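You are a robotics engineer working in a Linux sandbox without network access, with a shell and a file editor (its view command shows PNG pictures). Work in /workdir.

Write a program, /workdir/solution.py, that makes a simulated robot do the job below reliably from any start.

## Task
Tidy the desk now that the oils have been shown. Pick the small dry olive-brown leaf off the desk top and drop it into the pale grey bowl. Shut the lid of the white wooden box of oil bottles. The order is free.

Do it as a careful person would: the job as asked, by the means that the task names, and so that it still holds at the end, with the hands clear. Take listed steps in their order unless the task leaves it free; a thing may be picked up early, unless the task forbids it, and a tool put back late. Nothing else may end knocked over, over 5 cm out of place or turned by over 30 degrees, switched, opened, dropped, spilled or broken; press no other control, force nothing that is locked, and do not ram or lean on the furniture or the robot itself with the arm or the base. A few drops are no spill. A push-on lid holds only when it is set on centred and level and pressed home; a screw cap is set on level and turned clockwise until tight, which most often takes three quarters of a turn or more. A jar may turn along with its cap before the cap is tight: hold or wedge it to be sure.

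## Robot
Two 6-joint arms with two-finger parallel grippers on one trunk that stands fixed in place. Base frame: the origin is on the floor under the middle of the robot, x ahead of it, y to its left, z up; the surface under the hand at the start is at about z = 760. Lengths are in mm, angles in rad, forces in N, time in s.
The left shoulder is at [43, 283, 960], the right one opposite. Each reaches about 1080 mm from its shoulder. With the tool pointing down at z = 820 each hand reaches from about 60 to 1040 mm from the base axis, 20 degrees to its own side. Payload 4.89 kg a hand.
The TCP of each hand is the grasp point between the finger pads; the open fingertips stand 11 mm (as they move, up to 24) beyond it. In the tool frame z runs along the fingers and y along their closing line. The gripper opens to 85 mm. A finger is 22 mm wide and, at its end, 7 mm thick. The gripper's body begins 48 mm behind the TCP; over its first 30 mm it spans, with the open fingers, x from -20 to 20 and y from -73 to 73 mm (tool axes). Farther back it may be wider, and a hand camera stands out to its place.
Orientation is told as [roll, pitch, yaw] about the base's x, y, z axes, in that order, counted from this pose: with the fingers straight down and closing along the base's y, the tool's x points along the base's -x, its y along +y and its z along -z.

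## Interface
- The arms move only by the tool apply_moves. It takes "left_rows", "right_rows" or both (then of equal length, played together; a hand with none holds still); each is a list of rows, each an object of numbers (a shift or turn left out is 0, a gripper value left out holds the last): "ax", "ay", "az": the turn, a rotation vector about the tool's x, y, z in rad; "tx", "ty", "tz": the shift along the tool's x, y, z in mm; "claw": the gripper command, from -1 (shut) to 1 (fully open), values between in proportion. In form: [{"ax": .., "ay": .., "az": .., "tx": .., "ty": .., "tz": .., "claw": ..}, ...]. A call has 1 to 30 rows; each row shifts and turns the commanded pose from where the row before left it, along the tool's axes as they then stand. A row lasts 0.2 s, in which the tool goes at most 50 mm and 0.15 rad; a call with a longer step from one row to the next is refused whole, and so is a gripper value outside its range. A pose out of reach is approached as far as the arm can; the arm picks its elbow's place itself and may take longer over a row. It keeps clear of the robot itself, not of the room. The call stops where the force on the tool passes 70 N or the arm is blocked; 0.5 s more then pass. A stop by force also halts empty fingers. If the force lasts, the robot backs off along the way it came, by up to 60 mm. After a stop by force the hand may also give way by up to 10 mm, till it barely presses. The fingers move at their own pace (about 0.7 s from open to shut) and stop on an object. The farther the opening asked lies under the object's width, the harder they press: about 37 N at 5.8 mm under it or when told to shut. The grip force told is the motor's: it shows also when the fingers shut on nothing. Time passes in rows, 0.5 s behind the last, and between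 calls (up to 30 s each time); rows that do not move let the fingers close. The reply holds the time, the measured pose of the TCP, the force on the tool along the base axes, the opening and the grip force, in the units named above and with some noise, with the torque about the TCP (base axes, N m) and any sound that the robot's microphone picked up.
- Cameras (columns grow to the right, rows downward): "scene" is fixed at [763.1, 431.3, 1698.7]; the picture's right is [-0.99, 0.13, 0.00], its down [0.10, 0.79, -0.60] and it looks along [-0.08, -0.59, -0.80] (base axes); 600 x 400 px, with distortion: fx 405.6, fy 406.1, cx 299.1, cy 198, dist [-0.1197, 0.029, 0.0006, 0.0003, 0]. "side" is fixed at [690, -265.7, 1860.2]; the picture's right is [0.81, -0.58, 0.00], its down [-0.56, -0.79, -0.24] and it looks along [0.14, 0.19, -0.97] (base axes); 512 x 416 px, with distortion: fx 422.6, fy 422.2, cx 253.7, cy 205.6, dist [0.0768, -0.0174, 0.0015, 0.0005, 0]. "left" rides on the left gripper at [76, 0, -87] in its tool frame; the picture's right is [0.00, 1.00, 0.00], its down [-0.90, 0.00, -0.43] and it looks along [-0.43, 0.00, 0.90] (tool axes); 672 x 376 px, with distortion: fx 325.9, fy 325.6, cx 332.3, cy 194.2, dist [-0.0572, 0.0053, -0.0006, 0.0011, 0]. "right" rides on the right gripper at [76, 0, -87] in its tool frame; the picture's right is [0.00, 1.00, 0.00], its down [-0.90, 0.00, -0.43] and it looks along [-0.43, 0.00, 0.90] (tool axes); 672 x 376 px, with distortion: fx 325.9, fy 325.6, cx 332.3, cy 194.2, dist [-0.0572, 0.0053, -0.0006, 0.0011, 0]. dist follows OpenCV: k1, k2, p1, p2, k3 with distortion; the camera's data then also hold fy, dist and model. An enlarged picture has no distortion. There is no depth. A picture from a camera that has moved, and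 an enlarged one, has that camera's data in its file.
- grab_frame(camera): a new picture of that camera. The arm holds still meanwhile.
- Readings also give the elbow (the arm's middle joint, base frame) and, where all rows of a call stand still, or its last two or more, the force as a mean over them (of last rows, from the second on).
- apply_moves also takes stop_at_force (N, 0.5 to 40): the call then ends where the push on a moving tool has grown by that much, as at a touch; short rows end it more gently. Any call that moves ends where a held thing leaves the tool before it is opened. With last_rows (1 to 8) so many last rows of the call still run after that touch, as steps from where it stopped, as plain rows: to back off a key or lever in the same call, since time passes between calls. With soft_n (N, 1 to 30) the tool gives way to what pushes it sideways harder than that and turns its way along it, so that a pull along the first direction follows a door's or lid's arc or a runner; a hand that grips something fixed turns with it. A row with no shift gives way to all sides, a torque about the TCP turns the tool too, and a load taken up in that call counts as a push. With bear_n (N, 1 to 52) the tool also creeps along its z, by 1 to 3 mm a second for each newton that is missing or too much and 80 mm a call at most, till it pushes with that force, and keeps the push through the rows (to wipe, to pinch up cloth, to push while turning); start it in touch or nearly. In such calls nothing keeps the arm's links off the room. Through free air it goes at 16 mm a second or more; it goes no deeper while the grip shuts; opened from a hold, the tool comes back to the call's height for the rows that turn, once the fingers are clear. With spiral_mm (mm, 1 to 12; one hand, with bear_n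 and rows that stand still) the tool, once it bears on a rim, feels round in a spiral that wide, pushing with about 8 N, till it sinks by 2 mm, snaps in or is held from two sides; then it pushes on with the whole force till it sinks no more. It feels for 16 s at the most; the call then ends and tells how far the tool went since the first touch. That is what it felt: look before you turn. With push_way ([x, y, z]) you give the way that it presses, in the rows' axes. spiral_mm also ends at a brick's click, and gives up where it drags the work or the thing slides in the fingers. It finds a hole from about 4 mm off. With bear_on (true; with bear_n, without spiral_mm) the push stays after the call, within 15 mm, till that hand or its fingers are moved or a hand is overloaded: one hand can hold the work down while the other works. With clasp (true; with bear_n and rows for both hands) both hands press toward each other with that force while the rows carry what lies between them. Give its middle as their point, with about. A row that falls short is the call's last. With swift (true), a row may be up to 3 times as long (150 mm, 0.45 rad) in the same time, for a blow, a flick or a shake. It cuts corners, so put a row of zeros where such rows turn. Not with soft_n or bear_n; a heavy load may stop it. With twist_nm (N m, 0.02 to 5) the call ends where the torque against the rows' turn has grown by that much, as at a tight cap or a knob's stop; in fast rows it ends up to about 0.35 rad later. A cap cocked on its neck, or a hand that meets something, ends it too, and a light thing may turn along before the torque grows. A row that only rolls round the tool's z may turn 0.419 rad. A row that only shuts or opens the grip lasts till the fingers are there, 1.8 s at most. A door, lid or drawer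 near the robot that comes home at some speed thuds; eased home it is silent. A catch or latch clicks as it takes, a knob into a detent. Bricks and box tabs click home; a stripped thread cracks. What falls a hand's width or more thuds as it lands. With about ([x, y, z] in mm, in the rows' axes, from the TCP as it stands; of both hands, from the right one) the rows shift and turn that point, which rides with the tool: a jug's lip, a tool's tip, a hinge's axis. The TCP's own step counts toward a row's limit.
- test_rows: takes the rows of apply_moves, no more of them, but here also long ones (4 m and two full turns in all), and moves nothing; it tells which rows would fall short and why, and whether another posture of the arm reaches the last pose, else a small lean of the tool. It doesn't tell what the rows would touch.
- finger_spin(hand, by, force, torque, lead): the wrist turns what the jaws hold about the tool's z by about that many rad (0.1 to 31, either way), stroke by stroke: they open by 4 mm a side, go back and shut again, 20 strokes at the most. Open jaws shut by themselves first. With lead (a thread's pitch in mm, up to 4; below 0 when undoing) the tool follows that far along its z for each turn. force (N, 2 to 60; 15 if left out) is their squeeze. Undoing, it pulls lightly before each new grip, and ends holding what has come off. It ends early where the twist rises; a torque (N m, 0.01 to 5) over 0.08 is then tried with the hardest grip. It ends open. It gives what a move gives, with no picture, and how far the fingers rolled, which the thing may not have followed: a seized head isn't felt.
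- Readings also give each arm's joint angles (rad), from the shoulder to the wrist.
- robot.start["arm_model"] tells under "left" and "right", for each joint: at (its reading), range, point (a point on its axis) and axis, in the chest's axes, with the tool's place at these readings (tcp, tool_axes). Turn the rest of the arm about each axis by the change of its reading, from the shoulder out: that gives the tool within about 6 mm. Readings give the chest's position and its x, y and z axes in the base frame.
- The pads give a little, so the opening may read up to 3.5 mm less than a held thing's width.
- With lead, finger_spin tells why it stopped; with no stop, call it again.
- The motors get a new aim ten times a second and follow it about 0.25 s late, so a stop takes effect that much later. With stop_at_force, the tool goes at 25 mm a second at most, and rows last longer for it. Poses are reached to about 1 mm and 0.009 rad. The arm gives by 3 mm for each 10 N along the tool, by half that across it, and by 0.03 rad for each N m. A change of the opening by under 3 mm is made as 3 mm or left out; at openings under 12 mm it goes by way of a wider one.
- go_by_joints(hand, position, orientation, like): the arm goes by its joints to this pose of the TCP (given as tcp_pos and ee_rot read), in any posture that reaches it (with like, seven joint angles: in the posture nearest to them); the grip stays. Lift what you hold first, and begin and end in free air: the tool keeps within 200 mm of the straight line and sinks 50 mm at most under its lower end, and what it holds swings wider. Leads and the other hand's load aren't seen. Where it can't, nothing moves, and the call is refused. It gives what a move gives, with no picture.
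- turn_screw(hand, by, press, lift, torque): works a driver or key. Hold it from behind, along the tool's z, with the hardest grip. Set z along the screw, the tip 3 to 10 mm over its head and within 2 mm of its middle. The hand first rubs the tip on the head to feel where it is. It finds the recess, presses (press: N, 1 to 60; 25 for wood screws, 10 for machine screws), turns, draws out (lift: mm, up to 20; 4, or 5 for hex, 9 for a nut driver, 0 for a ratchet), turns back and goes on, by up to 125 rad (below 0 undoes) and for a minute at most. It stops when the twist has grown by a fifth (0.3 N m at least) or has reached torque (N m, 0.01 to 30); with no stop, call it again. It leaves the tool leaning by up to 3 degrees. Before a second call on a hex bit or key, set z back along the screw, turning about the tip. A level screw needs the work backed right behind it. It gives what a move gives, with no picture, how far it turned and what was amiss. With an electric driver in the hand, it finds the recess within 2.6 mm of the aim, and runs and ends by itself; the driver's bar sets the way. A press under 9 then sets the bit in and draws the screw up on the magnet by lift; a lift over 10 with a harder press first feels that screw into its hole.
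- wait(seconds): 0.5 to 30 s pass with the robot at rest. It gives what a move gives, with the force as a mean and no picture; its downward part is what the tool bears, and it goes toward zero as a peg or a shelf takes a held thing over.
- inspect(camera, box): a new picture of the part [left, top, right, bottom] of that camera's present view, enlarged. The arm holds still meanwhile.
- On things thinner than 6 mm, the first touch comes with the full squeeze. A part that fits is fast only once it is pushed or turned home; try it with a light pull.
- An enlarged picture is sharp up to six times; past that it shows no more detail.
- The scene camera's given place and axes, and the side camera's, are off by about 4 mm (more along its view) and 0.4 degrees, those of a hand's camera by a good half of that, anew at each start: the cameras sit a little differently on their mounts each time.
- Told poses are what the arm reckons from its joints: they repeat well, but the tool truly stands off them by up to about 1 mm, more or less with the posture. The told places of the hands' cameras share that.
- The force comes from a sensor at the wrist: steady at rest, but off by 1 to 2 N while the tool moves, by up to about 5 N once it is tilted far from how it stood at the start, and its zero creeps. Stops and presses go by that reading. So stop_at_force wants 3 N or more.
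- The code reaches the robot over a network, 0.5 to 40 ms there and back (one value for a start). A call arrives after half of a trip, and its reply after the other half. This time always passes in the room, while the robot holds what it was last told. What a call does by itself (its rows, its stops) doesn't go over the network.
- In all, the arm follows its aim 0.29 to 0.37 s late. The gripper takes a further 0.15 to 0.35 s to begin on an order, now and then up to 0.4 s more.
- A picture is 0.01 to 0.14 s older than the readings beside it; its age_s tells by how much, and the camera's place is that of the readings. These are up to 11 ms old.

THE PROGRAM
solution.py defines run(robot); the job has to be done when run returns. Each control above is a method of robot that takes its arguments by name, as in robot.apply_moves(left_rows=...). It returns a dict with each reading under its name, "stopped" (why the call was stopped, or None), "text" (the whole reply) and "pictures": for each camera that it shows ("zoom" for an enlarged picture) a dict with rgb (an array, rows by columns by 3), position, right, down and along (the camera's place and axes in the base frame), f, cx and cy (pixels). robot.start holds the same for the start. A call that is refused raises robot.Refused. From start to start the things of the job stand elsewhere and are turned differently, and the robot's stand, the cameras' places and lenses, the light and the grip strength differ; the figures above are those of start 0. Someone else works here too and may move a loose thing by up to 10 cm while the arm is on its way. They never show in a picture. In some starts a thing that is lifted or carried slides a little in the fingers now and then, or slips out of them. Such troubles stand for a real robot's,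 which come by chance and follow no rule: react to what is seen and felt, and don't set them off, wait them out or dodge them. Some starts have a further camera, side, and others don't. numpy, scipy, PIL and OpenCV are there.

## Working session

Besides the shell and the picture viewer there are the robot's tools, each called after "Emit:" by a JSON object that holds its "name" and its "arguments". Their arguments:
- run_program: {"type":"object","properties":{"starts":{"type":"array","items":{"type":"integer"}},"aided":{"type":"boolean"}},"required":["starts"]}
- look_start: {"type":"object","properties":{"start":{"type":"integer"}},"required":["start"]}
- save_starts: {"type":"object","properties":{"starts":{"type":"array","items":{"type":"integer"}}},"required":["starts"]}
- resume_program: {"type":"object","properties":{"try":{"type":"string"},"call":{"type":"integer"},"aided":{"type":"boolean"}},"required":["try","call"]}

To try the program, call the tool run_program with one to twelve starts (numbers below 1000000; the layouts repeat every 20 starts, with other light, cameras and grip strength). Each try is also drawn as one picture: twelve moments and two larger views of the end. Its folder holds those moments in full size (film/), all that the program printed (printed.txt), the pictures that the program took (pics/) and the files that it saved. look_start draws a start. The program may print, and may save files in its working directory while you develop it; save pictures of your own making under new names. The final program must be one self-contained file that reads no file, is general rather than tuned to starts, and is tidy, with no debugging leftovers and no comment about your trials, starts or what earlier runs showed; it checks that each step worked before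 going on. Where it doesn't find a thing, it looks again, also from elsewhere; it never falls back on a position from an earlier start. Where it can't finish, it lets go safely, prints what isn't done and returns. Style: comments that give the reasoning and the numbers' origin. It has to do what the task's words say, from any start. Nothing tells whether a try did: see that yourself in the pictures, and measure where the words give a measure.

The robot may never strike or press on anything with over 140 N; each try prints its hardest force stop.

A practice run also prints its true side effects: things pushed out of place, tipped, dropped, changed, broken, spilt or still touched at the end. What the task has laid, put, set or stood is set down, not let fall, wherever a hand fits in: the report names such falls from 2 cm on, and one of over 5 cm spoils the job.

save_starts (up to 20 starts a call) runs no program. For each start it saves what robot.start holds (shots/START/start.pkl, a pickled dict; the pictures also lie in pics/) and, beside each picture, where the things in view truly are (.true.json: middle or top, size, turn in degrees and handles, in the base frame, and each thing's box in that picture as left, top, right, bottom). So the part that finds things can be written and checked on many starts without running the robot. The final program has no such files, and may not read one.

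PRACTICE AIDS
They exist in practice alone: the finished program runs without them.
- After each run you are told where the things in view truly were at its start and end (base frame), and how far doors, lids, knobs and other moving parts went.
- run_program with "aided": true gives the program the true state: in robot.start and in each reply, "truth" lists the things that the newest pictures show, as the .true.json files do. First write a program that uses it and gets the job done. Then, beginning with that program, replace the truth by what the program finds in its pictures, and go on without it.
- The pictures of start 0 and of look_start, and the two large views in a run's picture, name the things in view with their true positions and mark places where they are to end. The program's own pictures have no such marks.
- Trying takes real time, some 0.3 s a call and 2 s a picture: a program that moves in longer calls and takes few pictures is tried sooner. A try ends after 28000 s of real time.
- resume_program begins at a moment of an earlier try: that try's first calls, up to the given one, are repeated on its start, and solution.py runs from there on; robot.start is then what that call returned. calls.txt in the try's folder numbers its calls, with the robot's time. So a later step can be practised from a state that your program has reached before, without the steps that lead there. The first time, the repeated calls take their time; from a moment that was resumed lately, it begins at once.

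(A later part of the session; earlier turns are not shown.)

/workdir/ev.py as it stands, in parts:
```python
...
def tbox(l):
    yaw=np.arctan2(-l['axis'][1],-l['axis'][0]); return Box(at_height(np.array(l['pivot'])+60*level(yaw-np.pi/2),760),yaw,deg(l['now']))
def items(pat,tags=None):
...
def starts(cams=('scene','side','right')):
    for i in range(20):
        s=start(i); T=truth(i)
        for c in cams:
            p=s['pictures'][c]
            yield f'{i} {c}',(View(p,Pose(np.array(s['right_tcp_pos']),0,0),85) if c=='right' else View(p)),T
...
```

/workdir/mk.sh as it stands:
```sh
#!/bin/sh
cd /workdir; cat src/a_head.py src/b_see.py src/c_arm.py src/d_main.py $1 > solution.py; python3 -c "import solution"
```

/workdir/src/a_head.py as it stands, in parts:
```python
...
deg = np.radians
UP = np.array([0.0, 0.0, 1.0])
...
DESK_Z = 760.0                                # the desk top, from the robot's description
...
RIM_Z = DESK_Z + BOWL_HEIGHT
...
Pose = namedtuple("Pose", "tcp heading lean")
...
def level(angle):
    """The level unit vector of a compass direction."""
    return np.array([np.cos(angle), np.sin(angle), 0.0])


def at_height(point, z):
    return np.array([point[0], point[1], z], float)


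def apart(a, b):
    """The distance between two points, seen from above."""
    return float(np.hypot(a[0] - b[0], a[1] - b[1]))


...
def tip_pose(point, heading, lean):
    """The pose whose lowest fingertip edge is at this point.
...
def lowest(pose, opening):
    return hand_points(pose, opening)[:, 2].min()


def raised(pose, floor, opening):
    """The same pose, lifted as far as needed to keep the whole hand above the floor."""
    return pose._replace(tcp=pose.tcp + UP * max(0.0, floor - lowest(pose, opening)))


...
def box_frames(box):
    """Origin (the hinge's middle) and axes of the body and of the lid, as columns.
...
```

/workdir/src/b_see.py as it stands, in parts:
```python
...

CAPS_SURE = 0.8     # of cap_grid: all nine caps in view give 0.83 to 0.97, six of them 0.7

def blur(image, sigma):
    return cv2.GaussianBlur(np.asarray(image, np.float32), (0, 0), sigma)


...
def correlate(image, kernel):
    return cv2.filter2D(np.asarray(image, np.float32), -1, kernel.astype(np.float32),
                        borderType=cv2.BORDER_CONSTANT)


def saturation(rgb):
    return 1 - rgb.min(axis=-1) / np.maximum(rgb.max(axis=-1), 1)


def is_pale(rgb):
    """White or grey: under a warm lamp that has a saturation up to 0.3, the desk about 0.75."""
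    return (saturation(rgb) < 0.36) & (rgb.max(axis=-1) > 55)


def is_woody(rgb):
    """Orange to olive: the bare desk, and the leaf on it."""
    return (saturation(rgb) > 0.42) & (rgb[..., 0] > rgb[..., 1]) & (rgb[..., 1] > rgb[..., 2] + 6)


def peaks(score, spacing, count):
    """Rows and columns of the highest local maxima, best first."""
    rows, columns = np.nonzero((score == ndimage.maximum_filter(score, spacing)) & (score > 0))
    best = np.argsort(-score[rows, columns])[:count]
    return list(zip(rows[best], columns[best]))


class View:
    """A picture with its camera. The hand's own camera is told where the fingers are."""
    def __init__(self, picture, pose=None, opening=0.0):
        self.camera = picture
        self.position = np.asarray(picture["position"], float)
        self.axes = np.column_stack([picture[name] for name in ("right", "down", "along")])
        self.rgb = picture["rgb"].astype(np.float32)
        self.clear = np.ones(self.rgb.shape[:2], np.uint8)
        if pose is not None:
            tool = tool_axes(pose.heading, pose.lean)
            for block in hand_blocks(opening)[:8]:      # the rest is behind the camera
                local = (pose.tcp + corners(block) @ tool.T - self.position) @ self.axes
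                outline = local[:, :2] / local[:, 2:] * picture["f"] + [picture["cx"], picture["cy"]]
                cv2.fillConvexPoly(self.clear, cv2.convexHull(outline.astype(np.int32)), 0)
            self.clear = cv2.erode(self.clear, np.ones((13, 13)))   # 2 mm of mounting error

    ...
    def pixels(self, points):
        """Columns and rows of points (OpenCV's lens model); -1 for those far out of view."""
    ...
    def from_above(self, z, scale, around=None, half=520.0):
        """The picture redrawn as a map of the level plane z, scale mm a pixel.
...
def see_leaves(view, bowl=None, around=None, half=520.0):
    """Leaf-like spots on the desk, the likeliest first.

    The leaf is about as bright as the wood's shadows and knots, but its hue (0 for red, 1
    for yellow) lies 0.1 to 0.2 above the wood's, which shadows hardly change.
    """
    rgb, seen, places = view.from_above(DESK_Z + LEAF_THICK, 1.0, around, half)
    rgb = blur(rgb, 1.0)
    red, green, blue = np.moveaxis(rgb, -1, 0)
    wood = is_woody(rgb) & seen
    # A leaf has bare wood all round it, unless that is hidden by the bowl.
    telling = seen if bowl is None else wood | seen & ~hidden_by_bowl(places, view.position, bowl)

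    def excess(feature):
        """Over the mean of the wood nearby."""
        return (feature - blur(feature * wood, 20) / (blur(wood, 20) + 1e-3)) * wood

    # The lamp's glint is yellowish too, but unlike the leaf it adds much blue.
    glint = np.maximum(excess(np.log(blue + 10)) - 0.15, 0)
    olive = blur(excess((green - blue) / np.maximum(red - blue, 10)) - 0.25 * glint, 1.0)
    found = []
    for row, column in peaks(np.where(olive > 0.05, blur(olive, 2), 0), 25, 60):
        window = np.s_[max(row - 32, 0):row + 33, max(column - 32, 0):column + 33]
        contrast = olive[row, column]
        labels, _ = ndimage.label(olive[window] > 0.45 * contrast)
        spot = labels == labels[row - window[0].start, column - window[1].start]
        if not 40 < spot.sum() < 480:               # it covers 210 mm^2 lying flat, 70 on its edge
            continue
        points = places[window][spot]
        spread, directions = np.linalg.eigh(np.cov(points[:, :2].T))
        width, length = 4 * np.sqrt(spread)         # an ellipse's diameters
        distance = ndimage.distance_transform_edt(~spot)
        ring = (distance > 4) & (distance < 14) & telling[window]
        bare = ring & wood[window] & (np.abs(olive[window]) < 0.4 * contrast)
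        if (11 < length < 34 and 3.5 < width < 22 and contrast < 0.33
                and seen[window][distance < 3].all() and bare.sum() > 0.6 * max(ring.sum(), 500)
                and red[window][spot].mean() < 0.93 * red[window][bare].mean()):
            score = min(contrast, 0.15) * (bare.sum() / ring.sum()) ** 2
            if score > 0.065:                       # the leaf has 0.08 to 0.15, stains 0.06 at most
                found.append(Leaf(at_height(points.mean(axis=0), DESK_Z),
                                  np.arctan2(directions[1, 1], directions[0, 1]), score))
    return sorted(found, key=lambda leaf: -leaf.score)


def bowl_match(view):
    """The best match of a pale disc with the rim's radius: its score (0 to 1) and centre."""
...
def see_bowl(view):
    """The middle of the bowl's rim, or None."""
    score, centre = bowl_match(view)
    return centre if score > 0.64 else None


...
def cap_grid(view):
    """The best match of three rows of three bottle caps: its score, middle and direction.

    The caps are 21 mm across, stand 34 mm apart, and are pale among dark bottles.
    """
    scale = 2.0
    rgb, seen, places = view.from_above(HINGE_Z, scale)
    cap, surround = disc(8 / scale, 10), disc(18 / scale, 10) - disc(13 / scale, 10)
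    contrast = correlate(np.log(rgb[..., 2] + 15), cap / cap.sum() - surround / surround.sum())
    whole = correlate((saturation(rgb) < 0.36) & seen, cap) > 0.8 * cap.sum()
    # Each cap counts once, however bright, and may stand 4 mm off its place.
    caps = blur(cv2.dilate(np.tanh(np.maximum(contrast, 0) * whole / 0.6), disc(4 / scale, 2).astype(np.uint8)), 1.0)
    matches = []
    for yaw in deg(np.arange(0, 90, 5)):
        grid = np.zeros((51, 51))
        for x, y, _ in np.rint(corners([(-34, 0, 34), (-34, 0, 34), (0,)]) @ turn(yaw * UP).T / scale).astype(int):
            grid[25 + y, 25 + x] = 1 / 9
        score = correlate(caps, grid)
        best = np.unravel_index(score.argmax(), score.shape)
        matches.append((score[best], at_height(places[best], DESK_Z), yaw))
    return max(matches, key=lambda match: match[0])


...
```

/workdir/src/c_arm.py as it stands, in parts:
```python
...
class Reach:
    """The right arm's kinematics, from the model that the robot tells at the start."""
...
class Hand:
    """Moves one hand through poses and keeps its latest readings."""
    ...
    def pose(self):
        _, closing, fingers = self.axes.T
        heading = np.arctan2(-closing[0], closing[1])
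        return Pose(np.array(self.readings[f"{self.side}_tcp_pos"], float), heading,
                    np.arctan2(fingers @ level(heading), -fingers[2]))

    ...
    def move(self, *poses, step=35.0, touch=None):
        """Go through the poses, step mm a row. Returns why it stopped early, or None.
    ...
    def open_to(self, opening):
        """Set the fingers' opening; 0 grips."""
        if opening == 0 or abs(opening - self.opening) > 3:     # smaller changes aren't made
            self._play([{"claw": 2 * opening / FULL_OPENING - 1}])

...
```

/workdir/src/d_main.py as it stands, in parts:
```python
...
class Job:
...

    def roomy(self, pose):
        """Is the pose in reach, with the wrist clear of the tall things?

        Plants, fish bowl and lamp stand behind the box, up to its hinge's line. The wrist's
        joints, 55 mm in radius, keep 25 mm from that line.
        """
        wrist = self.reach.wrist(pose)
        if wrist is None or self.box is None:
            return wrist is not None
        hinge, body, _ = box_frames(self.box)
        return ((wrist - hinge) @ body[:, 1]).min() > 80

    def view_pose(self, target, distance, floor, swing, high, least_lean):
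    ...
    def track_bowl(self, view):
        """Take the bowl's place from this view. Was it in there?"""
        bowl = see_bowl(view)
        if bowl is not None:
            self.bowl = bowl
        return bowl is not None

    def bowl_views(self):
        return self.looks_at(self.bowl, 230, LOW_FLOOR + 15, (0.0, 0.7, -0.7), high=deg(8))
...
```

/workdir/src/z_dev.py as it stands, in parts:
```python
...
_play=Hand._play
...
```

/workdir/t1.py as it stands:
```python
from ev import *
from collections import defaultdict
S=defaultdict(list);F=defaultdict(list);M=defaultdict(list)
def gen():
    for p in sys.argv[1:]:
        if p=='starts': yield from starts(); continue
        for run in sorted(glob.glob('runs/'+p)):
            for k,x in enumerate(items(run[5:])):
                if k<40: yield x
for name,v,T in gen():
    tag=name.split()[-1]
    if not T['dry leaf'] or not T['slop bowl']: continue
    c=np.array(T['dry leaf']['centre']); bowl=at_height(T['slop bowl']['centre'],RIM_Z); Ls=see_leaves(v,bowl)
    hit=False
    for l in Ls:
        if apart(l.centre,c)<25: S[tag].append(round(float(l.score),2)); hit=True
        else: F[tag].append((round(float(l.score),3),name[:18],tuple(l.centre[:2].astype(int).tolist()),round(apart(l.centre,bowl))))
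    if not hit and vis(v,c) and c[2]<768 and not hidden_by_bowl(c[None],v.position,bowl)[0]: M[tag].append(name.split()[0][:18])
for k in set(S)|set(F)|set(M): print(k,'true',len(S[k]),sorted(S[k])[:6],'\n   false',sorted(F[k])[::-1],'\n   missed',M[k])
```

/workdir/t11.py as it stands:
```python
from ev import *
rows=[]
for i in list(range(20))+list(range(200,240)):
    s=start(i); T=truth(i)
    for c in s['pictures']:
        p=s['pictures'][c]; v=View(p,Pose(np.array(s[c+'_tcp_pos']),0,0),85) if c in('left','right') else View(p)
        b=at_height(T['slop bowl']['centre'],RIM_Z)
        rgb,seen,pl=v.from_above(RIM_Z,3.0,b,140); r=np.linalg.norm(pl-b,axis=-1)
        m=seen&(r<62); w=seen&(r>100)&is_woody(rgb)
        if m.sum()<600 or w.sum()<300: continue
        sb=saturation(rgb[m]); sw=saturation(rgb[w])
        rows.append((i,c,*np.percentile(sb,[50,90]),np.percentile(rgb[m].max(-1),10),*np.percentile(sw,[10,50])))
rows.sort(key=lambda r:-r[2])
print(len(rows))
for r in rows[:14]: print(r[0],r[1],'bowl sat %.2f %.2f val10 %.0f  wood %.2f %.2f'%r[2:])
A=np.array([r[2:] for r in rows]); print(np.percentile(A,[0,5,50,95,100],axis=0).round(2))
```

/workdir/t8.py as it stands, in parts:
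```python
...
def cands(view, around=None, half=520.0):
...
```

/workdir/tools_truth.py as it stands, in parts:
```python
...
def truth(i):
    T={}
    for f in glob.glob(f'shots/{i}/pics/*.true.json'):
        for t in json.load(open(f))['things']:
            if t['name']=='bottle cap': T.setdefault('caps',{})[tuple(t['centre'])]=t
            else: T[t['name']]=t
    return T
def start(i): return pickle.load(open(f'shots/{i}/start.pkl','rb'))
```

```bash
cd /workdir && python3 - <<'E'
def sub(f,a,b):
    s=open(f).read(); assert s.count(a)==1,(f,a,s.count(a)); open(f,'w').write(s.replace(a,b))
B='src/b_see.py'
sub(B,'''    """White or grey: under a warm lamp that has a saturation up to 0.3, the desk about 0.75."""
    return (saturation(rgb) < 0.36) & (rgb.max(axis=-1) > 55)''','''    """White or grey, even in the hand's shadow: a saturation up to 0.3, against the desk's 0.74."""
    return saturation(rgb) < 0.4''')
sub(B,'''def peaks(''','''def balanced(rgb):
    """The picture without its colour cast. The reference is the desk, which fills a fifth or more."""
    wood = rgb[is_woody(rgb) & (saturation(rgb) > 0.6)]
    if len(wood) < 0.05 * rgb[..., 0].size:
        return rgb
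    return rgb * np.clip(DESK_COLOUR / np.median(wood / wood[:, :1], axis=0), 0.7, 1.4).astype(np.float32)


def peaks(''')
sub(B,'''CAPS_SURE = 0.8 ''','''DESK_COLOUR = np.array([1.0, 0.61, 0.26])   # red, green and blue of its wood in average light
CAPS_SURE = 0.8 ''')
sub(B,'''self.rgb = picture["rgb"].astype(np.float32)''','''self.rgb = balanced(picture["rgb"].astype(np.float32))''')
sub(B,'''correlate((saturation(rgb) < 0.36) & seen, cap)''','''correlate(is_pale(rgb) & seen, cap)''')
s=open('ev.py').read()
s=s.replace("    for i in range(20):\n        s=start(i)","    for i in list(range(20))+list(range(200,240)):\n        s=start(i)").replace("            p=s['pictures'][c]\n","            if c not in s['pictures']: continue\n            p=s['pictures'][c]\n")
open('ev.py','w').write(s)
E
python3 t11.py | tail -n 12
cat > t12.py <<'E'
from ev import *
from collections import defaultdict
BT=defaultdict(list);BF=[];CT=defaultdict(list);CF=[]
def gen():
    for p in('008*','010*','011*','015*'):
        for run in sorted(glob.glob('runs/'+p)):
            for k,x in enumerate(items(run[5:])):
                if k<25: yield x
    yield from starts()
for name,v,T in gen():
    tag=name.split()[-1]
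    if T.get('slop bowl'):
        s,b=bowl_match(v); e=apart(b,T['slop bowl']['centre'])
        if e<20: BT[tag].append(round(float(s),2))
        else: BF.append((round(float(s),2),name,round(e)))
    l=T.get('oil box lid')
    if l and tag in('measure_box','box','scene','side','right','survey'):
        s,c,_=cap_grid(v); e=apart(c,tbox(l).centre)
        if e<20: CT[tag].append(round(float(s),2))
        else: CF.append((round(float(s),2),name,round(e)))
for k in BT: print('bowl',k,len(BT[k]),sorted(BT[k])[:8],np.median(BT[k]))
print(sorted(BF)[::-1][:8])
for k in CT: print('caps',k,len(CT[k]),sorted(CT[k])[:8],np.median(CT[k]))
print(sorted(CF)[::-1][:8])
E
(python3 t12.py > o12.txt 2>&1 &) ; time python3 t1.py '008*' '010*' '011*' '015*' starts; cat o12.txt
```

```text
1 left bowl sat 0.20 0.22 val10 190  wood 0.69 0.72
3 scene bowl sat 0.20 0.23 val10 138  wood 0.61 0.72
10 scene bowl sat 0.20 0.23 val10 128  wood 0.58 0.73
216 scene bowl sat 0.20 0.23 val10 182  wood 0.71 0.74
214 side bowl sat 0.19 0.22 val10 149  wood 0.45 0.71
9 scene bowl sat 0.19 0.22 val10 138  wood 0.70 0.74
5 side bowl sat 0.19 0.20 val10 127  wood 0.44 0.70
[[3.0000e-02 5.0000e-02 1.1032e+02 4.4000e-01 6.6000e-01]
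 [5.0000e-02 9.0000e-02 1.2025e+02 5.0000e-01 7.1000e-01]
 [1.3000e-01 1.7000e-01 1.5600e+02 6.9000e-01 7.3000e-01]
 [2.0000e-01 2.3000e-01 2.0068e+02 7.1000e-01 7.5000e-01]
 [2.6000e-01 2.9000e-01 2.4842e+02 7.3000e-01 7.6000e-01]]
shut_lid true 0 [] 
   false [] 
   missed ['011_start27/016_ri', '011_start37/017_ri', '011_start55/016_ri']
leaf_close_up true 42 [0.08, 0.08, 0.08, 0.09, 0.09, 0.09] 
   false [] 
   missed ['011_start55/059_ri', '011_start55/061_ri']
measure_box true 1 [0.14] 
   false [] 
   missed ['011_start27/007_ri', '011_start37/009_ri', '011_start53/005_ri', '011_start55/008_ri']
leaf_is_in_bowl true 13 [0.07, 0.09, 0.09, 0.1, 0.1, 0.1] 
   false [] 
   missed ['011_start27/052_ri', '011_start27/082_ri', '011_start27/111_ri', '015_start26/044_ri']
box true 3 [0.11, 0.12, 0.15] 
   false [] 
   missed []
find_bowl true 3 [0.1, 0.15, 0.15] 
   false [] 
   missed []
leaf_under_rim true 1 [0.14] 
   false [] 
   missed []
shut true 3 [0.11, 0.12, 0.15] 
   false [] 
   missed []
side true 57 [0.08, 0.08, 0.09, 0.1, 0.1, 0.1] 
   false [] 
   missed ['206', '215']
pick true 46 [0.11, 0.11, 0.11, 0.12, 0.12, 0.12] 
   false [] 
   missed []
right true 33 [0.09, 0.11, 0.11, 0.11, 0.12, 0.12] 
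   false [] 
   missed ['206', '223']
survey true 39 [0.07, 0.07, 0.08, 0.08, 0.08, 0.08] 
   false [] 
   missed ['011_start37/074_ri', '011_start37/076_ri', '011_start37/079_ri', '011_start37/103_ri', '011_start37/108_ri']
leaf true 8 [0.15, 0.15, 0.15, 0.15, 0.15, 0.15] 
   false [] 
   missed []
low true 8 [0.09, 0.12, 0.15, 0.15, 0.15, 0.15] 
   false [] 
   missed []
scene true 59 [0.07, 0.08, 0.08, 0.08, 0.08, 0.09] 
   false [(0.096, '219 scene', (485, 264), 434), (0.086, '219 scene', (460, 242), 434), (0.076, '214 scene', (539, -205), 218), (0.069, '233 scene', (422, -252), 356)] 
   missed []
hover true 8 [0.09, 0.13, 0.13, 0.15, 0.15, 0.15] 
   false [] 
   missed []
slide_bowl true 1 [0.15] 
   false [] 
   missed []
bowl true 1 [0.15] 
   false [] 
   missed []
bowl survey 41 [0.44, 0.46, 0.8, 0.83, 0.83, 0.83, 0.83, 0.83] 0.86
bowl hover 3 [0.37, 0.48, 0.54] 0.48
bowl low 4 [0.21, 0.4, 0.49, 0.54] 0.445
bowl leaf 2 [0.46, 0.54] 0.5
bowl bowl 4 [0.69, 0.81, 0.82, 0.86] 0.815
bowl over 4 [0.73, 0.78, 0.8, 0.8] 0.79
bowl in 4 [0.54, 0.66, 0.71, 0.79] 0.685
bowl done 4 [0.83, 0.83, 0.83, 0.84] 0.83
bowl drop 15 [0.44, 0.64, 0.67, 0.68, 0.68, 0.69, 0.73, 0.73] 0.73
bowl leaf_is_in_bowl 29 [0.78, 0.8, 0.81, 0.82, 0.82, 0.82, 0.82, 0.82] 0.83
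bowl leaf_close_up 34 [0.38, 0.47, 0.52, 0.57, 0.65, 0.68, 0.72, 0.73] 0.83
bowl pick 15 [0.27, 0.31, 0.36, 0.42, 0.44, 0.45, 0.56, 0.57] 0.57
bowl find_bowl 6 [0.83, 0.83, 0.83, 0.84, 0.84, 0.85] 0.835
bowl slide_bowl 3 [0.7, 0.78, 0.78] 0.78
bowl run 3 [0.83, 0.83, 0.84] 0.83
bowl scene 60 [0.75, 0.77, 0.78, 0.78, 0.79, 0.79, 0.8, 0.8] 0.85
bowl side 60 [0.67, 0.76, 0.76, 0.78, 0.78, 0.78, 0.78, 0.78] 0.835
bowl right 40 [0.36, 0.4, 0.4, 0.57, 0.64, 0.65, 0.66, 0.68] 0.82
[(0.67, '200 right', 697), (0.65, '215 right', 566), (0.63, '237 right', 741), (0.61, '229 right', 445), (0.6, '15 right', 571), (0.59, '11 right', 472), (0.58, '231 right', 471), (0.56, '209 right', 453)]
caps survey 7 [0.45, 0.45, 0.83, 0.86, 0.88, 0.93, 0.95] 0.86
caps box 4 [0.96, 0.96, 0.96, 0.97] 0.96
caps measure_box 24 [0.94, 0.95, 0.95, 0.95, 0.95, 0.95, 0.95, 0.96] 0.96
caps scene 58 [0.66, 0.72, 0.73, 0.86, 0.86, 0.86, 0.87, 0.87] 0.915
caps side 60 [0.63, 0.66, 0.7, 0.78, 0.79, 0.8, 0.8, 0.82] 0.895
caps right 2 [0.8, 0.87] 0.835
[(0.9, '17 scene', 26), (0.79, '14 right', 32), (0.77, '200 scene', 29), (0.75, '5 right', 30), (0.75, '008_start37/005_right survey', 35), (0.74, '008_start37/010_right survey', 45), (0.73, '208 right', 30), (0.72, '204 right', 32)]
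real	5m0.889s
user	4m37.406s
sys	0m20.081s
```

```bash
cd /workdir && python3 - <<'E'
import sys; sys.path.insert(0,'/workdir')
from ev import *
from PIL import Image
ims=[]
for i in(200,215,237,206,223,229):
    s=start(i); v=View(s['pictures']['right'],Pose(np.array(s['right_tcp_pos']),0,0),85); sc,b=bowl_match(v); im=v.rgb.clip(0,255).astype(np.uint8).copy()
    for q in v.pixels(np.array([b+75*level(a) for a in np.linspace(0,6.3,40)])): cv2.circle(im,(int(q[0]),int(q[1])),1,(255,0,255),-1)
    q=v.pixels(np.array([truth(i)['dry leaf']['centre']]))[0]; cv2.circle(im,(int(q[0]),int(q[1])),16,(0,255,255),1)
    ims.append(cv2.resize(im,(560,313)))
Image.fromarray(np.vstack([np.hstack(ims[:3]),np.hstack(ims[3:])])).save('v/m.png')
E
```

```text
(no output)
```

View /workdir/v/m.png

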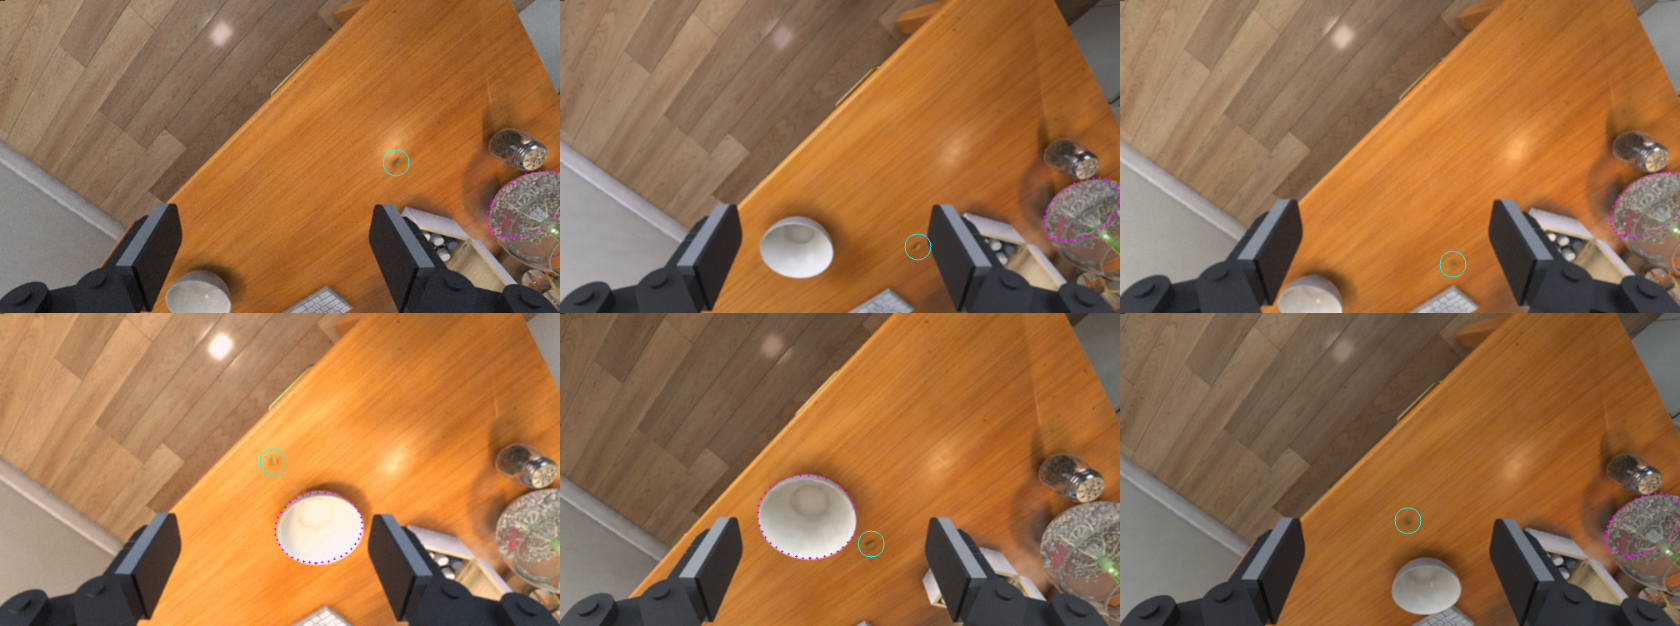

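```bash
cd /workdir && cat > t13.py <<'E'
from ev import *
from t8 import cands
for i,c in((206,'right'),(223,'right'),(206,'side'),(215,'side')):
    s=start(i); T=truth(i); v=View(s['pictures'][c],Pose(np.array(s['right_tcp_pos']),0,0),85) if c=='right' else View(s['pictures'][c])
    cc=np.array(T['dry leaf']['centre'])
    print(i,c,[{k:(round(float(x),2) if np.ndim(x)==0 else x.round()) for k,x in f.items()} for f in cands(v) if apart(f['c'],cc)<25])
    rgb,seen,pl=v.from_above(763,1,cc,30); print('   leaf',rgb[28:33,28:33].mean((0,1)).round(),'wood',rgb[:8].mean((0,1)).round(),rgb[-8:].mean((0,1)).round())
def tex(v,b):
    rgb,seen,pl=v.from_above(RIM_Z,2.0,b,80); r=np.linalg.norm(pl-b,axis=-1)
    g=np.hypot(*np.gradient(blur(np.log(rgb[...,2]+15),1.0))); m=(cv2.erode(seen.astype(np.uint8),np.ones((5,5)))>0)&(r<69)
    return np.median(g[m]) if m.sum()>300 else np.nan
TT=[];FF=[]
def gen():
    for p in('010*','011*','015*'):
        for run in sorted(glob.glob('runs/'+p)):
            for k,x in enumerate(items(run[5:])):
                if k<25: yield x
    yield from starts()
for name,v,T in gen():
    if T.get('slop bowl'): TT.append((tex(v,at_height(T['slop bowl']['centre'],RIM_Z)),name))
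    if T.get('fish bowl'):
        f=np.array(T['fish bowl']['centre']); p=at_height(f,785); q=p+(v.position-p)*(RIM_Z-785)/(v.position[2]-785); FF.append((tex(v,q),name))
TT=sorted(t for t in TT if t[0]==t[0]); FF=sorted(t for t in FF if t[0]==t[0])
print([(round(float(a),3),n[-30:]) for a,n in TT[::-1][:12]],np.median([t[0] for t in TT]))
print([(round(float(a),3),n) for a,n in FF[:12]],np.median([t[0] for t in FF]))
print([(round(float(a),3),n) for a,n in FF if 'right' in n][:12])
E
python3 t13.py
```

```text
206 right [{'c': array([ 618., -247.,  763.]), 'area': 128.0, 'L': 16.99, 'W': 9.75, 'con': 0.05, 'whole': 1.0, 'ring': 968.0, 'bare': 530.0, 'wring': 968.0, 'dark': 0.87, 'red': 253.54, 'yaw': 3.02}]
   leaf [217. 156.  73.] wood [254. 181.  88.] [254. 164.  71.]
223 right [{'c': array([802., -86., 763.]), 'area': 174.0, 'L': 18.96, 'W': 12.08, 'con': 0.14, 'whole': 0.0, 'ring': 682.0, 'bare': 682.0, 'wring': 682.0, 'dark': 0.8, 'red': 165.13, 'yaw': 2.14}]
   leaf [146. 110.  52.] wood [167.  98.  41.] [169.  97.  35.]
206 side [{'c': array([ 618., -241.,  763.]), 'area': 177.0, 'L': 18.96, 'W': 11.96, 'con': 0.07, 'whole': 1.0, 'ring': 1018.0, 'bare': 973.0, 'wring': 1018.0, 'dark': 0.81, 'red': 243.43, 'yaw': 3.12}]
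   leaf [201. 138.  65.] wood [247. 180. 110.] [244. 161.  85.]
215 side [{'c': array([893., -25., 763.]), 'area': 205.0, 'L': 19.09, 'W': 14.19, 'con': 0.14, 'whole': 1.0, 'ring': 1074.0, 'bare': 1074.0, 'wring': 1074.0, 'dark': 0.94, 'red': 156.45, 'yaw': 2.61}]
   leaf [114.  74.  31.] wood [172. 103.  44.] [159.  97.  54.]
[(0.041, '015_start32/088_right drop'), (0.037, '011_start50/090_right drop'), (0.033, 'tart55/040_right leaf_close_up'), (0.032, '011_start50/078_right pick'), (0.031, '010_start43/041_right drop'), (0.031, '011_start50/045_right pick'), (0.03, '011_start55/094_right drop'), (0.029, '010_start42/041_right drop'), (0.029, '010_start41/043_right drop'), (0.029, '011_start53/040_right drop'), (0.029, '011_start50/043_right pick'), (0.028, 'tart43/023_right leaf_close_up')] 0.013184238
[(0.007, '3 scene'), (0.007, '211 side'), (0.01, '230 side'), (0.033, '227 side'), (0.033, '223 side'), (0.034, '228 side'), (0.035, '217 side'), (0.035, '236 scene'), (0.036, '227 right'), (0.036, '237 right'), (0.036, '215 right'), (0.037, '225 side')] 0.04495803
[(0.036, '227 right'), (0.036, '237 right'), (0.036, '215 right'), (0.037, '206 right'), (0.038, '6 right'), (0.038, '221 right'), (0.038, '202 right'), (0.038, '223 right'), (0.039, '218 right'), (0.039, '15 right'), (0.039, '209 right'), (0.039, '13 right')]
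```

```bash
cd /workdir && python3 - <<'E'
def sub(f,a,b):
    s=open(f).read(); assert s.count(a)==1,(f,a,s.count(a)); open(f,'w').write(s.replace(a,b))
def between(f,a,b,new):
    s=open(f).read(); i=s.index(a); j=s.index(b,i); open(f,'w').write(s[:i]+new+s[j:])
B,D='src/b_see.py','src/d_main.py'
between(B,'def balanced','def peaks','''def hue(rgb):
    """Of a warm colour: 0 for red, 1 for yellow. Shadows hardly change it."""
    return (rgb[..., 1] - rgb[..., 2]) / np.maximum(rgb[..., 0] - rgb[..., 2], 10)


def balanced(rgb):
    """The picture as in average light. The reference is the desk, which fills a fifth of it or more."""
    burnt = rgb[..., 0] > 247
    wood = rgb[is_woody(rgb) & (saturation(rgb) > 0.6) & ~burnt]
    if len(wood) > 0.02 * burnt.size:
        rgb = rgb * np.clip(DESK_COLOUR / np.median(wood / wood[:, :1], axis=0), 0.7, 1.4)
    # Where red is overexposed, the wood would look as yellowish as the leaf: give it its hue back.
    red, green, blue = np.moveaxis(rgb, -1, 0)
    red = np.where(burnt, np.maximum(red, blue + (green - blue) / hue(255 * DESK_COLOUR)), red)
    return np.dstack([red, green, blue]).astype(np.float32)


''')
sub(B,'''but its hue (0 for red, 1
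    for yellow) lies 0.1 to 0.2 above the wood's, which shadows hardly change.''','''but its hue lies 0.1 to 0.2
    above the wood's.''')
sub(B,'''    red, green, blue = np.moveaxis(rgb, -1, 0)
    wood = is_woody(rgb) & seen
''','''    red, blue = rgb[..., 0], rgb[..., 2]
    wood = is_woody(rgb) & seen
''')
sub(B,'excess((green - blue) / np.maximum(red - blue, 10))','excess(hue(rgb))')
sub(B,'< 0.93 * red','< 0.95 * red')
sub(D,'''    def roomy(self, pose):
        """Is the pose in reach, with the wrist clear of the tall things?

        Plants, fish bowl and lamp stand behind the box, up to its hinge's line. The wrist's
        joints, 55 mm in radius, keep 25 mm from that line.
        """
        wrist = self.reach.wrist(pose)
        if wrist is None or self.box is None:
            return wrist is not None
        hinge, body, _ = box_frames(self.box)
        return ((wrist - hinge) @ body[:, 1]).min() > 80
''','''    def in_the_open(self, points, margin):
        """Plants, fish bowl and lamp stand behind the box. Are these points in front of its hinge's line?"""
        if self.box is None:
            return True
        hinge, body, _ = box_frames(self.box)
        return np.all((points - hinge) @ body[:, 1] > margin)

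    def roomy(self, pose):
        """Is the pose in reach, with the wrist's joints (55 mm in radius) 25 mm clear of the tall things?"""
        wrist = self.reach.wrist(pose)
        return wrist is not None and self.in_the_open(wrist, 80)
''')
sub(D,'''        bowl = see_bowl(view)
        if bowl is not None:
            self.bowl = bowl
        return bowl is not None
''','''        bowl = see_bowl(view)
        if bowl is None or not self.in_the_open(bowl, 0):     # the fish bowl is round and grey too
            return False
        self.bowl = bowl
        return True
''')
E
python3 t13.py 2>&1 | head -8 | cut -c1-250; python3 - <<'E'
import sys; sys.path.insert(0,'/workdir')
from ev import *
A=[]
for i in range(20):
    T=truth(i); b=tbox(T['oil box lid']); h,body,_=box_frames(b)
    A.append([(np.array(T[k]['centre'])-h)@body[:,1] for k in('fish bowl','slop bowl','dry leaf')])
print(np.min(A,0).round(),np.max(A,0).round())
E
```

```text
206 right [{'c': array([ 618., -248.,  763.]), 'area': 223.0, 'L': 21.17, 'W': 13.68, 'con': 0.12, 'whole': 1.0, 'ring': 1096.0, 'bare': 1096.0, 'wring': 1096.0, 'dark': 0.8, 'red': 280.2, 'yaw': 3.13}]
   leaf [217. 161.  78.] wood [290. 186.  93.] [272. 168.  75.]
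223 right [{'c': array([802., -86., 763.]), 'area': 174.0, 'L': 18.96, 'W': 12.08, 'con': 0.14, 'whole': 0.0, 'ring': 682.0, 'bare': 682.0, 'wring': 682.0, 'dark': 0.8, 'red': 165.13, 'yaw': 2.14}]
   leaf [146. 110.  52.] wood [167.  98.  41.] [169.  97.  35.]
206 side [{'c': array([ 618., -241.,  763.]), 'area': 206.0, 'L': 20.48, 'W': 12.91, 'con': 0.08, 'whole': 1.0, 'ring': 1064.0, 'bare': 1064.0, 'wring': 1064.0, 'dark': 0.8, 'red': 247.61, 'yaw': 3.14}]
   leaf [201. 138.  66.] wood [253. 181. 111.] [245. 161.  86.]
215 side [{'c': array([893., -25., 763.]), 'area': 205.0, 'L': 19.09, 'W': 14.19, 'con': 0.14, 'whole': 1.0, 'ring': 1074.0, 'bare': 1074.0, 'wring': 1074.0, 'dark': 0.94, 'red': 156.45, 'yaw': 2.61}]
   leaf [114.  74.  31.] wood [172. 103.  44.] [159.  97.  54.]Traceback (most recent call last):
  File "<stdin>", line 6, in <module>
KeyError: 'fish bowl'
```

```bash
cd /workdir && cat > src/x_grip2.py <<'E'

from collections import Counter
def run(robot):
    R=Reach(robot.start); H=Hand(robot,'right'); rng=np.random.default_rng(int(robot.start['right_tcp_pos'][0]*10))
    last={}
    def leaf():
        for t in H.readings['truth']:
            if t['name']=='dry leaf': last.update(t)
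        return last
    home=at_height(leaf()['centre'],760); H.open_to(34); H.move(Pose(at_height(home,950.),0,0)); robot.grab_frame(camera='right')
    C=Counter(); out=open('grips.txt','w')
    for k in range(48):
        lean,askew,press=CONF(k,rng)
        for _ in range(3):
            lf=dict(leaf()); c=np.array(lf['centre']); hd=deg((lf['yaw']+askew+90)%180-90)
            op=22+np.hypot(24*np.sin(deg(askew)),12*np.cos(deg(askew)))
            g=tip_pose(at_height(c,DESK_Z)+np.r_[rng.normal(0,1.3,2),0],hd,deg(lean))
            H.open_to(op); H.move(raised(H.pose,790,op),raised(g,790,op),raised(g,768,op))
            if apart(leaf()['centre'],c)<3: break
        s=H.move(g._replace(tcp=g.tcp-6*UP),touch=3,step=2)
        h0=lowest(H.pose,op)-760
        if press: H.move(H.pose._replace(tcp=H.pose.tcp-press*UP))
        f1=H.readings['right_contact_force'][2]
        st=H._play([{'claw':-1}]); w=H.opening; f2=H.readings['right_contact_force'][2]; h2=lowest(H.pose,op)-760
        H.move(raised(H.pose,768,12),step=5); H.move(raised(H.pose,790,12),step=15); w2=H.opening; l2=leaf()
        ok=l2['centre'][2]>780; C[lean>0,press,'ok' if ok else 'fail','STOP' if st else '']+=1
        print(lean,askew,press,'tilt',lf['tilt'],'h0 %.1f f1 %.1f h2 %.1f f2 %.1f'%(h0,f1,h2,f2),'w',w,w2,'OK' if ok else 'FAIL moved %.0f'%apart(l2['centre'],c),'dz %.1f'%(l2['centre'][2]-790),'tilt',l2['tilt'],(st or '')[:70],file=out,flush=True)
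        if w2>1:
            d=tip_pose(home,deg(rng.uniform(-40,40)),deg(lean))
            H.move(raised(d,790,12),raised(d,763,12),step=20)
        H.open_to(max(w2,12)+16)
    H.move(raised(H.pose,850,12))
    print(sorted(C.items()))
def CONF(k,rng): return 0,int(rng.choice([0,0,10,-20,30,-50,90])),(0,2,-1)[k%3]
E
./mk.sh src/x_grip2.py
```

```text
(no output)
```

Emit:
{"name": "run_program", "arguments": {"starts": [32,45], "aided": true}}

```text
start 32: the program ran to its end; ended at 620 s after 410 calls; force stops 1, the hardest at 70 N; side effects: none; picture: runs/018_start32/film.png
truly, at the start (base frame, mm): dry leaf middle [666.0, -28.0, 762.0], turned -130.0 degrees; slop bowl middle [782.0, -222.0, 794.0], turned 8.0 degrees; oil box lid middle [886.0, 175.0, 883.0], turned to 86.1 degrees (shut 0.0, open 108.0); taro plant middle [751.0, 307.0, 957.0], turned -45.0 degrees; shaker lid middle [645.0, 223.0, 830.0], turned -35.0 degrees; fish food shaker middle [645.0, 223.0, 797.0], turned -35.0 degrees; fish bowl middle [771.0, 303.0, 839.0], turned -45.0 degrees; bottle cap middle [834.0, 115.0, 816.0], turned 3.0 degrees; bottle cap middle [824.0, 84.0, 816.0], turned 15.0 degrees; bottle cap middle [845.0, 146.0, 816.0], turned 0.0 degrees
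truly, at the end (base frame, mm): dry leaf middle [668.0, -29.0, 762.0], turned -34.0 degrees; slop bowl middle [782.0, -222.0, 794.0], turned 8.0 degrees; oil box lid middle [905.0, 188.0, 880.0], turned to 96.2 degrees (shut 0.0, open 108.0); left desk drawer middle [687.0, -32.0, 666.0], slid to 0.0 (shut 0.0, open 330.0); bottle cap middle [838.0, 87.0, 816.0], turned 15.0 degrees; oil bottle middle [838.0, 87.0, 793.0], turned 15.0 degrees; bottle cap middle [870.0, 73.0, 816.0], turned 10.0 degrees; bottle cap middle [849.0, 118.0, 816.0], turned 3.0 degrees; oil bottle middle [870.0, 73.0, 793.0], turned 10.0 degrees; oil bottle middle [849.0, 118.0, 793.0], turned 3.0 degrees; shaker lid middle [645.0, 223.0, 830.0], turned -35.0 degrees; bottle cap middle [901.0, 62.0, 816.0], turned -18.0 degrees; bottle cap middle [878.0, 109.0, 816.0], turned -40.0 degrees; fish food shaker middle [645.0, 223.0, 797.0], turned -35.0 degrees; oil bottle middle [878.0, 109.0, 793.0], turned -40.0 degrees; bottle cap middle [860.0, 150.0, 816.0], turned 0.0 degrees
truly, parts that move: oil box lid turns from 0 (shut) to 108 (open) degrees: 86.1 at the start, 86.1 to 97.4 on the way, 96.2 at the end; left desk drawer slides from 0 (shut) to 330 (open) mm: 0 at the start, 0 to 0 on the way, 0 at the end
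[((False, -1, 'fail', ''), 2), ((False, -1, 'fail', 'STOP'), 1), ((False, -1, 'ok', ''), 13), ((False, 0, 'fail', ''), 3), ((False, 0, 'ok', ''), 13), ((False, 2, 'fail', ''), 2), ((False, 2, 'ok', ''), 14)]

start 45: the program ran to its end; ended at 633 s after 410 calls; force stops 1, the hardest at 70 N; side effects: none; picture: runs/018_start45/film.png
truly, at the start (base frame, mm): dry leaf middle [835.0, -176.0, 762.0], turned 55.0 degrees; slop bowl middle [875.0, -387.0, 794.0], turned -71.0 degrees; oil box lid middle [921.0, 140.0, 883.0], turned to 86.1 degrees (shut 0.0, open 108.0); taro plant middle [786.0, 272.0, 957.0], turned -45.0 degrees; shaker lid middle [680.0, 187.0, 830.0], turned -35.0 degrees; fish food shaker middle [680.0, 187.0, 797.0], turned -35.0 degrees; fish bowl middle [806.0, 267.0, 839.0], turned -45.0 degrees
truly, at the end (base frame, mm): dry leaf middle [828.0, -175.0, 762.0], turned -5.0 degrees; slop bowl middle [875.0, -387.0, 794.0], turned -71.0 degrees; oil box lid middle [921.0, 140.0, 883.0], turned to 86.1 degrees (shut 0.0, open 108.0); bottle cap middle [922.0, 24.0, 816.0], turned -17.0 degrees; bottle cap middle [891.0, 35.0, 816.0], turned 10.0 degrees; bottle cap middle [859.0, 49.0, 816.0], turned 15.0 degrees; oil bottle middle [922.0, 24.0, 793.0], turned -17.0 degrees; oil bottle middle [891.0, 35.0, 793.0], turned 10.0 degrees; oil bottle middle [859.0, 49.0, 793.0], turned 15.0 degrees; bottle cap middle [899.0, 71.0, 816.0], turned -39.0 degrees; bottle cap middle [932.0, 61.0, 816.0], turned -4.0 degrees; bottle cap middle [869.0, 79.0, 816.0], turned 3.0 degrees; oil bottle middle [899.0, 71.0, 793.0], turned -39.0 degrees; oil bottle middle [932.0, 61.0, 793.0], turned -4.0 degrees; oil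 box middle [900.0, 71.0, 791.0], turned -17.0 degrees; oil bottle middle [869.0, 79.0, 793.0], turned 3.0 degrees
truly, parts that move: oil box lid turns from 0 (shut) to 108 (open) degrees: 86.1 at the start, 86.1 to 86.1 on the way, 86.1 at the end; ctrl key slides from 0 (shut) to 2 (open) mm: -0 at the start, -0 to -0 on the way, -0 at the end; fn key slides from 0 (shut) to 2 (open) mm: -0 at the start, -0 to -0 on the way, -0 at the end
[((False, -1, 'fail', ''), 1), ((False, -1, 'fail', 'STOP'), 1), ((False, -1, 'ok', ''), 14), ((False, 0, 'fail', ''), 3), ((False, 0, 'ok', ''), 13), ((False, 2, 'ok', ''), 16)]
```

```bash
cd /workdir && grep -n -h FAIL runs/018_*/grips.txt; echo; grep -h OK runs/018_*/grips.txt | awk '{print $2,$3,$15,$16,$19,$21}' | sort -k2,2n -k1,1n | awk '{printf "%s | ", $0; if(NR%6==0) print ""}'
```

```text
3:0 10 -1 tilt 0 h0 -1.0 f1 0.0 h2 2.9 f2 6.9 w 0.0 0.0 FAIL moved 1 dz -28.0 tilt 0 stopped in row 1 (right hand): the force on the tool passed its limit 
11:0 0 2 tilt 90 h0 -0.7 f1 5.1 h2 0.0 f2 7.4 w 3.2 0.0 FAIL moved 1 dz -24.0 tilt 90 
21:0 10 -1 tilt 180 h0 2.3 f1 -0.1 h2 3.5 f2 0.1 w 0.0 0.0 FAIL moved 9 dz -28.0 tilt 180 
31:0 10 0 tilt 180 h0 -1.0 f1 1.0 h2 2.7 f2 8.1 w 0.0 0.0 FAIL moved 0 dz -28.0 tilt 180 
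36:0 10 -1 tilt 180 h0 -0.9 f1 0.5 h2 -0.2 f2 0.5 w 0.0 0.0 FAIL moved 182 dz -28.0 tilt 0 
37:0 -20 0 tilt 0 h0 20.8 f1 2.7 h2 19.8 f2 0.0 w 0.0 0.0 FAIL moved 0 dz -28.0 tilt 0 
38:0 0 2 tilt 0 h0 8.1 f1 0.2 h2 6.0 f2 0.5 w 0.0 0.0 FAIL moved 0 dz -28.0 tilt 0 
46:0 10 0 tilt 0 h0 -1.2 f1 1.4 h2 2.6 f2 8.0 w 0.0 0.0 FAIL moved 8 dz -28.0 tilt 0 
3:0 30 -1 tilt 0 h0 -1.5 f1 0.5 h2 3.0 f2 6.5 w 0.0 0.0 FAIL moved 1 dz -28.0 tilt 0 
36:0 10 -1 tilt 0 h0 -1.0 f1 -0.5 h2 3.4 f2 3.9 w 12.0 12.0 FAIL moved 7 dz -28.0 tilt 0 stopped in row 1 (right hand): the force on the tool passed its limit 
37:0 10 0 tilt 0 h0 -1.2 f1 1.4 h2 2.6 f2 7.9 w 0.0 0.0 FAIL moved 8 dz -28.0 tilt 0 
43:0 30 0 tilt 0 h0 -1.6 f1 0.9 h2 -0.0 f2 3.2 w 0.0 0.0 FAIL moved 140 dz -28.0 tilt 180 
46:0 0 0 tilt 179 h0 2.2 f1 1.1 h2 2.8 f2 2.3 w 0.0 0.0 FAIL moved 10 dz -28.0 tilt 180 

-50 -1 26.0 26.0 2.0 0 | -50 -1 26.0 26.0 2.0 1 | -20 -1 12.0 12.0 1.0 179 | -20 -1 12.0 12.0 1.0 180 | -20 -1 12.0 12.0 1.0 180 | -20 -1 12.0 12.0 2.0 0 | 
-20 -1 12.0 12.0 3.0 174 | 0 -1 12.0 12.0 1.0 0 | 0 -1 12.0 12.0 1.0 0 | 0 -1 12.0 12.0 1.0 0 | 0 -1 12.0 12.0 1.0 0 | 10 -1 12.0 12.0 1.0 180 | 
10 -1 12.0 12.0 2.0 0 | 10 -1 12.4 12.4 1.0 180 | 10 -1 12.4 12.4 4.0 168 | 30 -1 12.0 12.0 1.0 0 | 30 -1 12.0 12.0 1.0 1 | 30 -1 12.0 12.0 1.0 179 | 
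30 -1 12.0 12.0 2.0 1 | 90 -1 24.0 24.0 1.0 0 | 90 -1 24.0 24.0 1.0 0 | 90 -1 24.0 24.0 2.0 0 | 90 -1 24.0 24.0 2.0 0 | 90 -1 24.0 24.0 2.0 0 | 
90 -1 24.0 24.0 2.0 0 | 90 -1 24.0 24.0 2.0 1 | 90 -1 24.0 24.0 6.0 90 | -50 0 26.0 26.0 2.0 0 | -50 0 26.0 26.0 2.0 0 | -50 0 26.0 26.0 2.0 0 | 
-50 0 26.0 26.0 2.0 0 | -20 0 12.0 12.0 1.0 180 | -20 0 12.0 12.0 2.0 0 | -20 0 12.0 12.0 2.0 1 | -20 0 12.0 12.0 2.0 179 | 0 0 12.0 12.0 1.0 0 | 
0 0 12.0 12.0 1.0 180 | 0 0 12.0 12.0 1.0 180 | 0 0 12.0 12.0 2.0 0 | 0 0 12.0 12.0 2.0 0 | 0 0 12.0 12.0 2.0 0 | 0 0 12.0 12.0 2.0 0 | 
0 0 12.0 12.0 2.0 180 | 10 0 12.0 12.0 1.0 0 | 10 0 12.0 12.0 1.0 1 | 10 0 12.0 12.0 1.0 1 | 10 0 12.0 12.0 2.0 0 | 30 0 12.0 12.0 1.0 4 | 
30 0 12.0 12.0 2.0 178 | 30 0 3.2 3.2 6.0 90 | 30 0 3.2 3.2 6.0 90 | 90 0 24.0 24.0 2.0 0 | 90 0 24.0 24.0 2.0 0 | -50 2 26.0 26.0 2.0 0 | 
-50 2 26.0 26.0 2.0 180 | -50 2 26.0 26.0 2.0 180 | -50 2 26.0 26.0 3.0 0 | -20 2 12.0 12.0 1.0 0 | -20 2 12.0 12.0 1.0 2 | -20 2 12.0 12.0 1.0 5 | 
-20 2 12.0 12.0 2.0 0 | -20 2 12.0 12.0 2.0 1 | -20 2 12.0 12.0 2.0 2 | -20 2 12.4 12.0 7.0 5 | 0 2 12.0 12.0 1.0 0 | 0 2 12.0 12.0 2.0 0 | 
0 2 12.0 12.0 2.0 0 | 0 2 12.0 12.0 2.0 179 | 0 2 12.0 12.0 2.0 179 | 0 2 12.0 12.0 2.0 180 | 0 2 3.2 3.2 6.0 90 | 10 2 12.0 12.0 1.0 0 | 
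10 2 12.0 12.0 1.0 0 | 10 2 12.0 12.0 1.0 0 | 10 2 12.0 12.0 2.0 2 | 30 2 26.4 26.4 2.0 180 | 90 2 24.0 24.0 1.0 0 | 90 2 24.0 24.0 2.0 0 | 
90 2 24.0 24.0 2.0 0 | 90 2 24.0 24.0 2.0 0 | 90 2 24.0 24.0 2.0 180 | 90 2 24.4 24.4 2.0 180 | 90 2 26.8 26.8 2.0 180 | 
```

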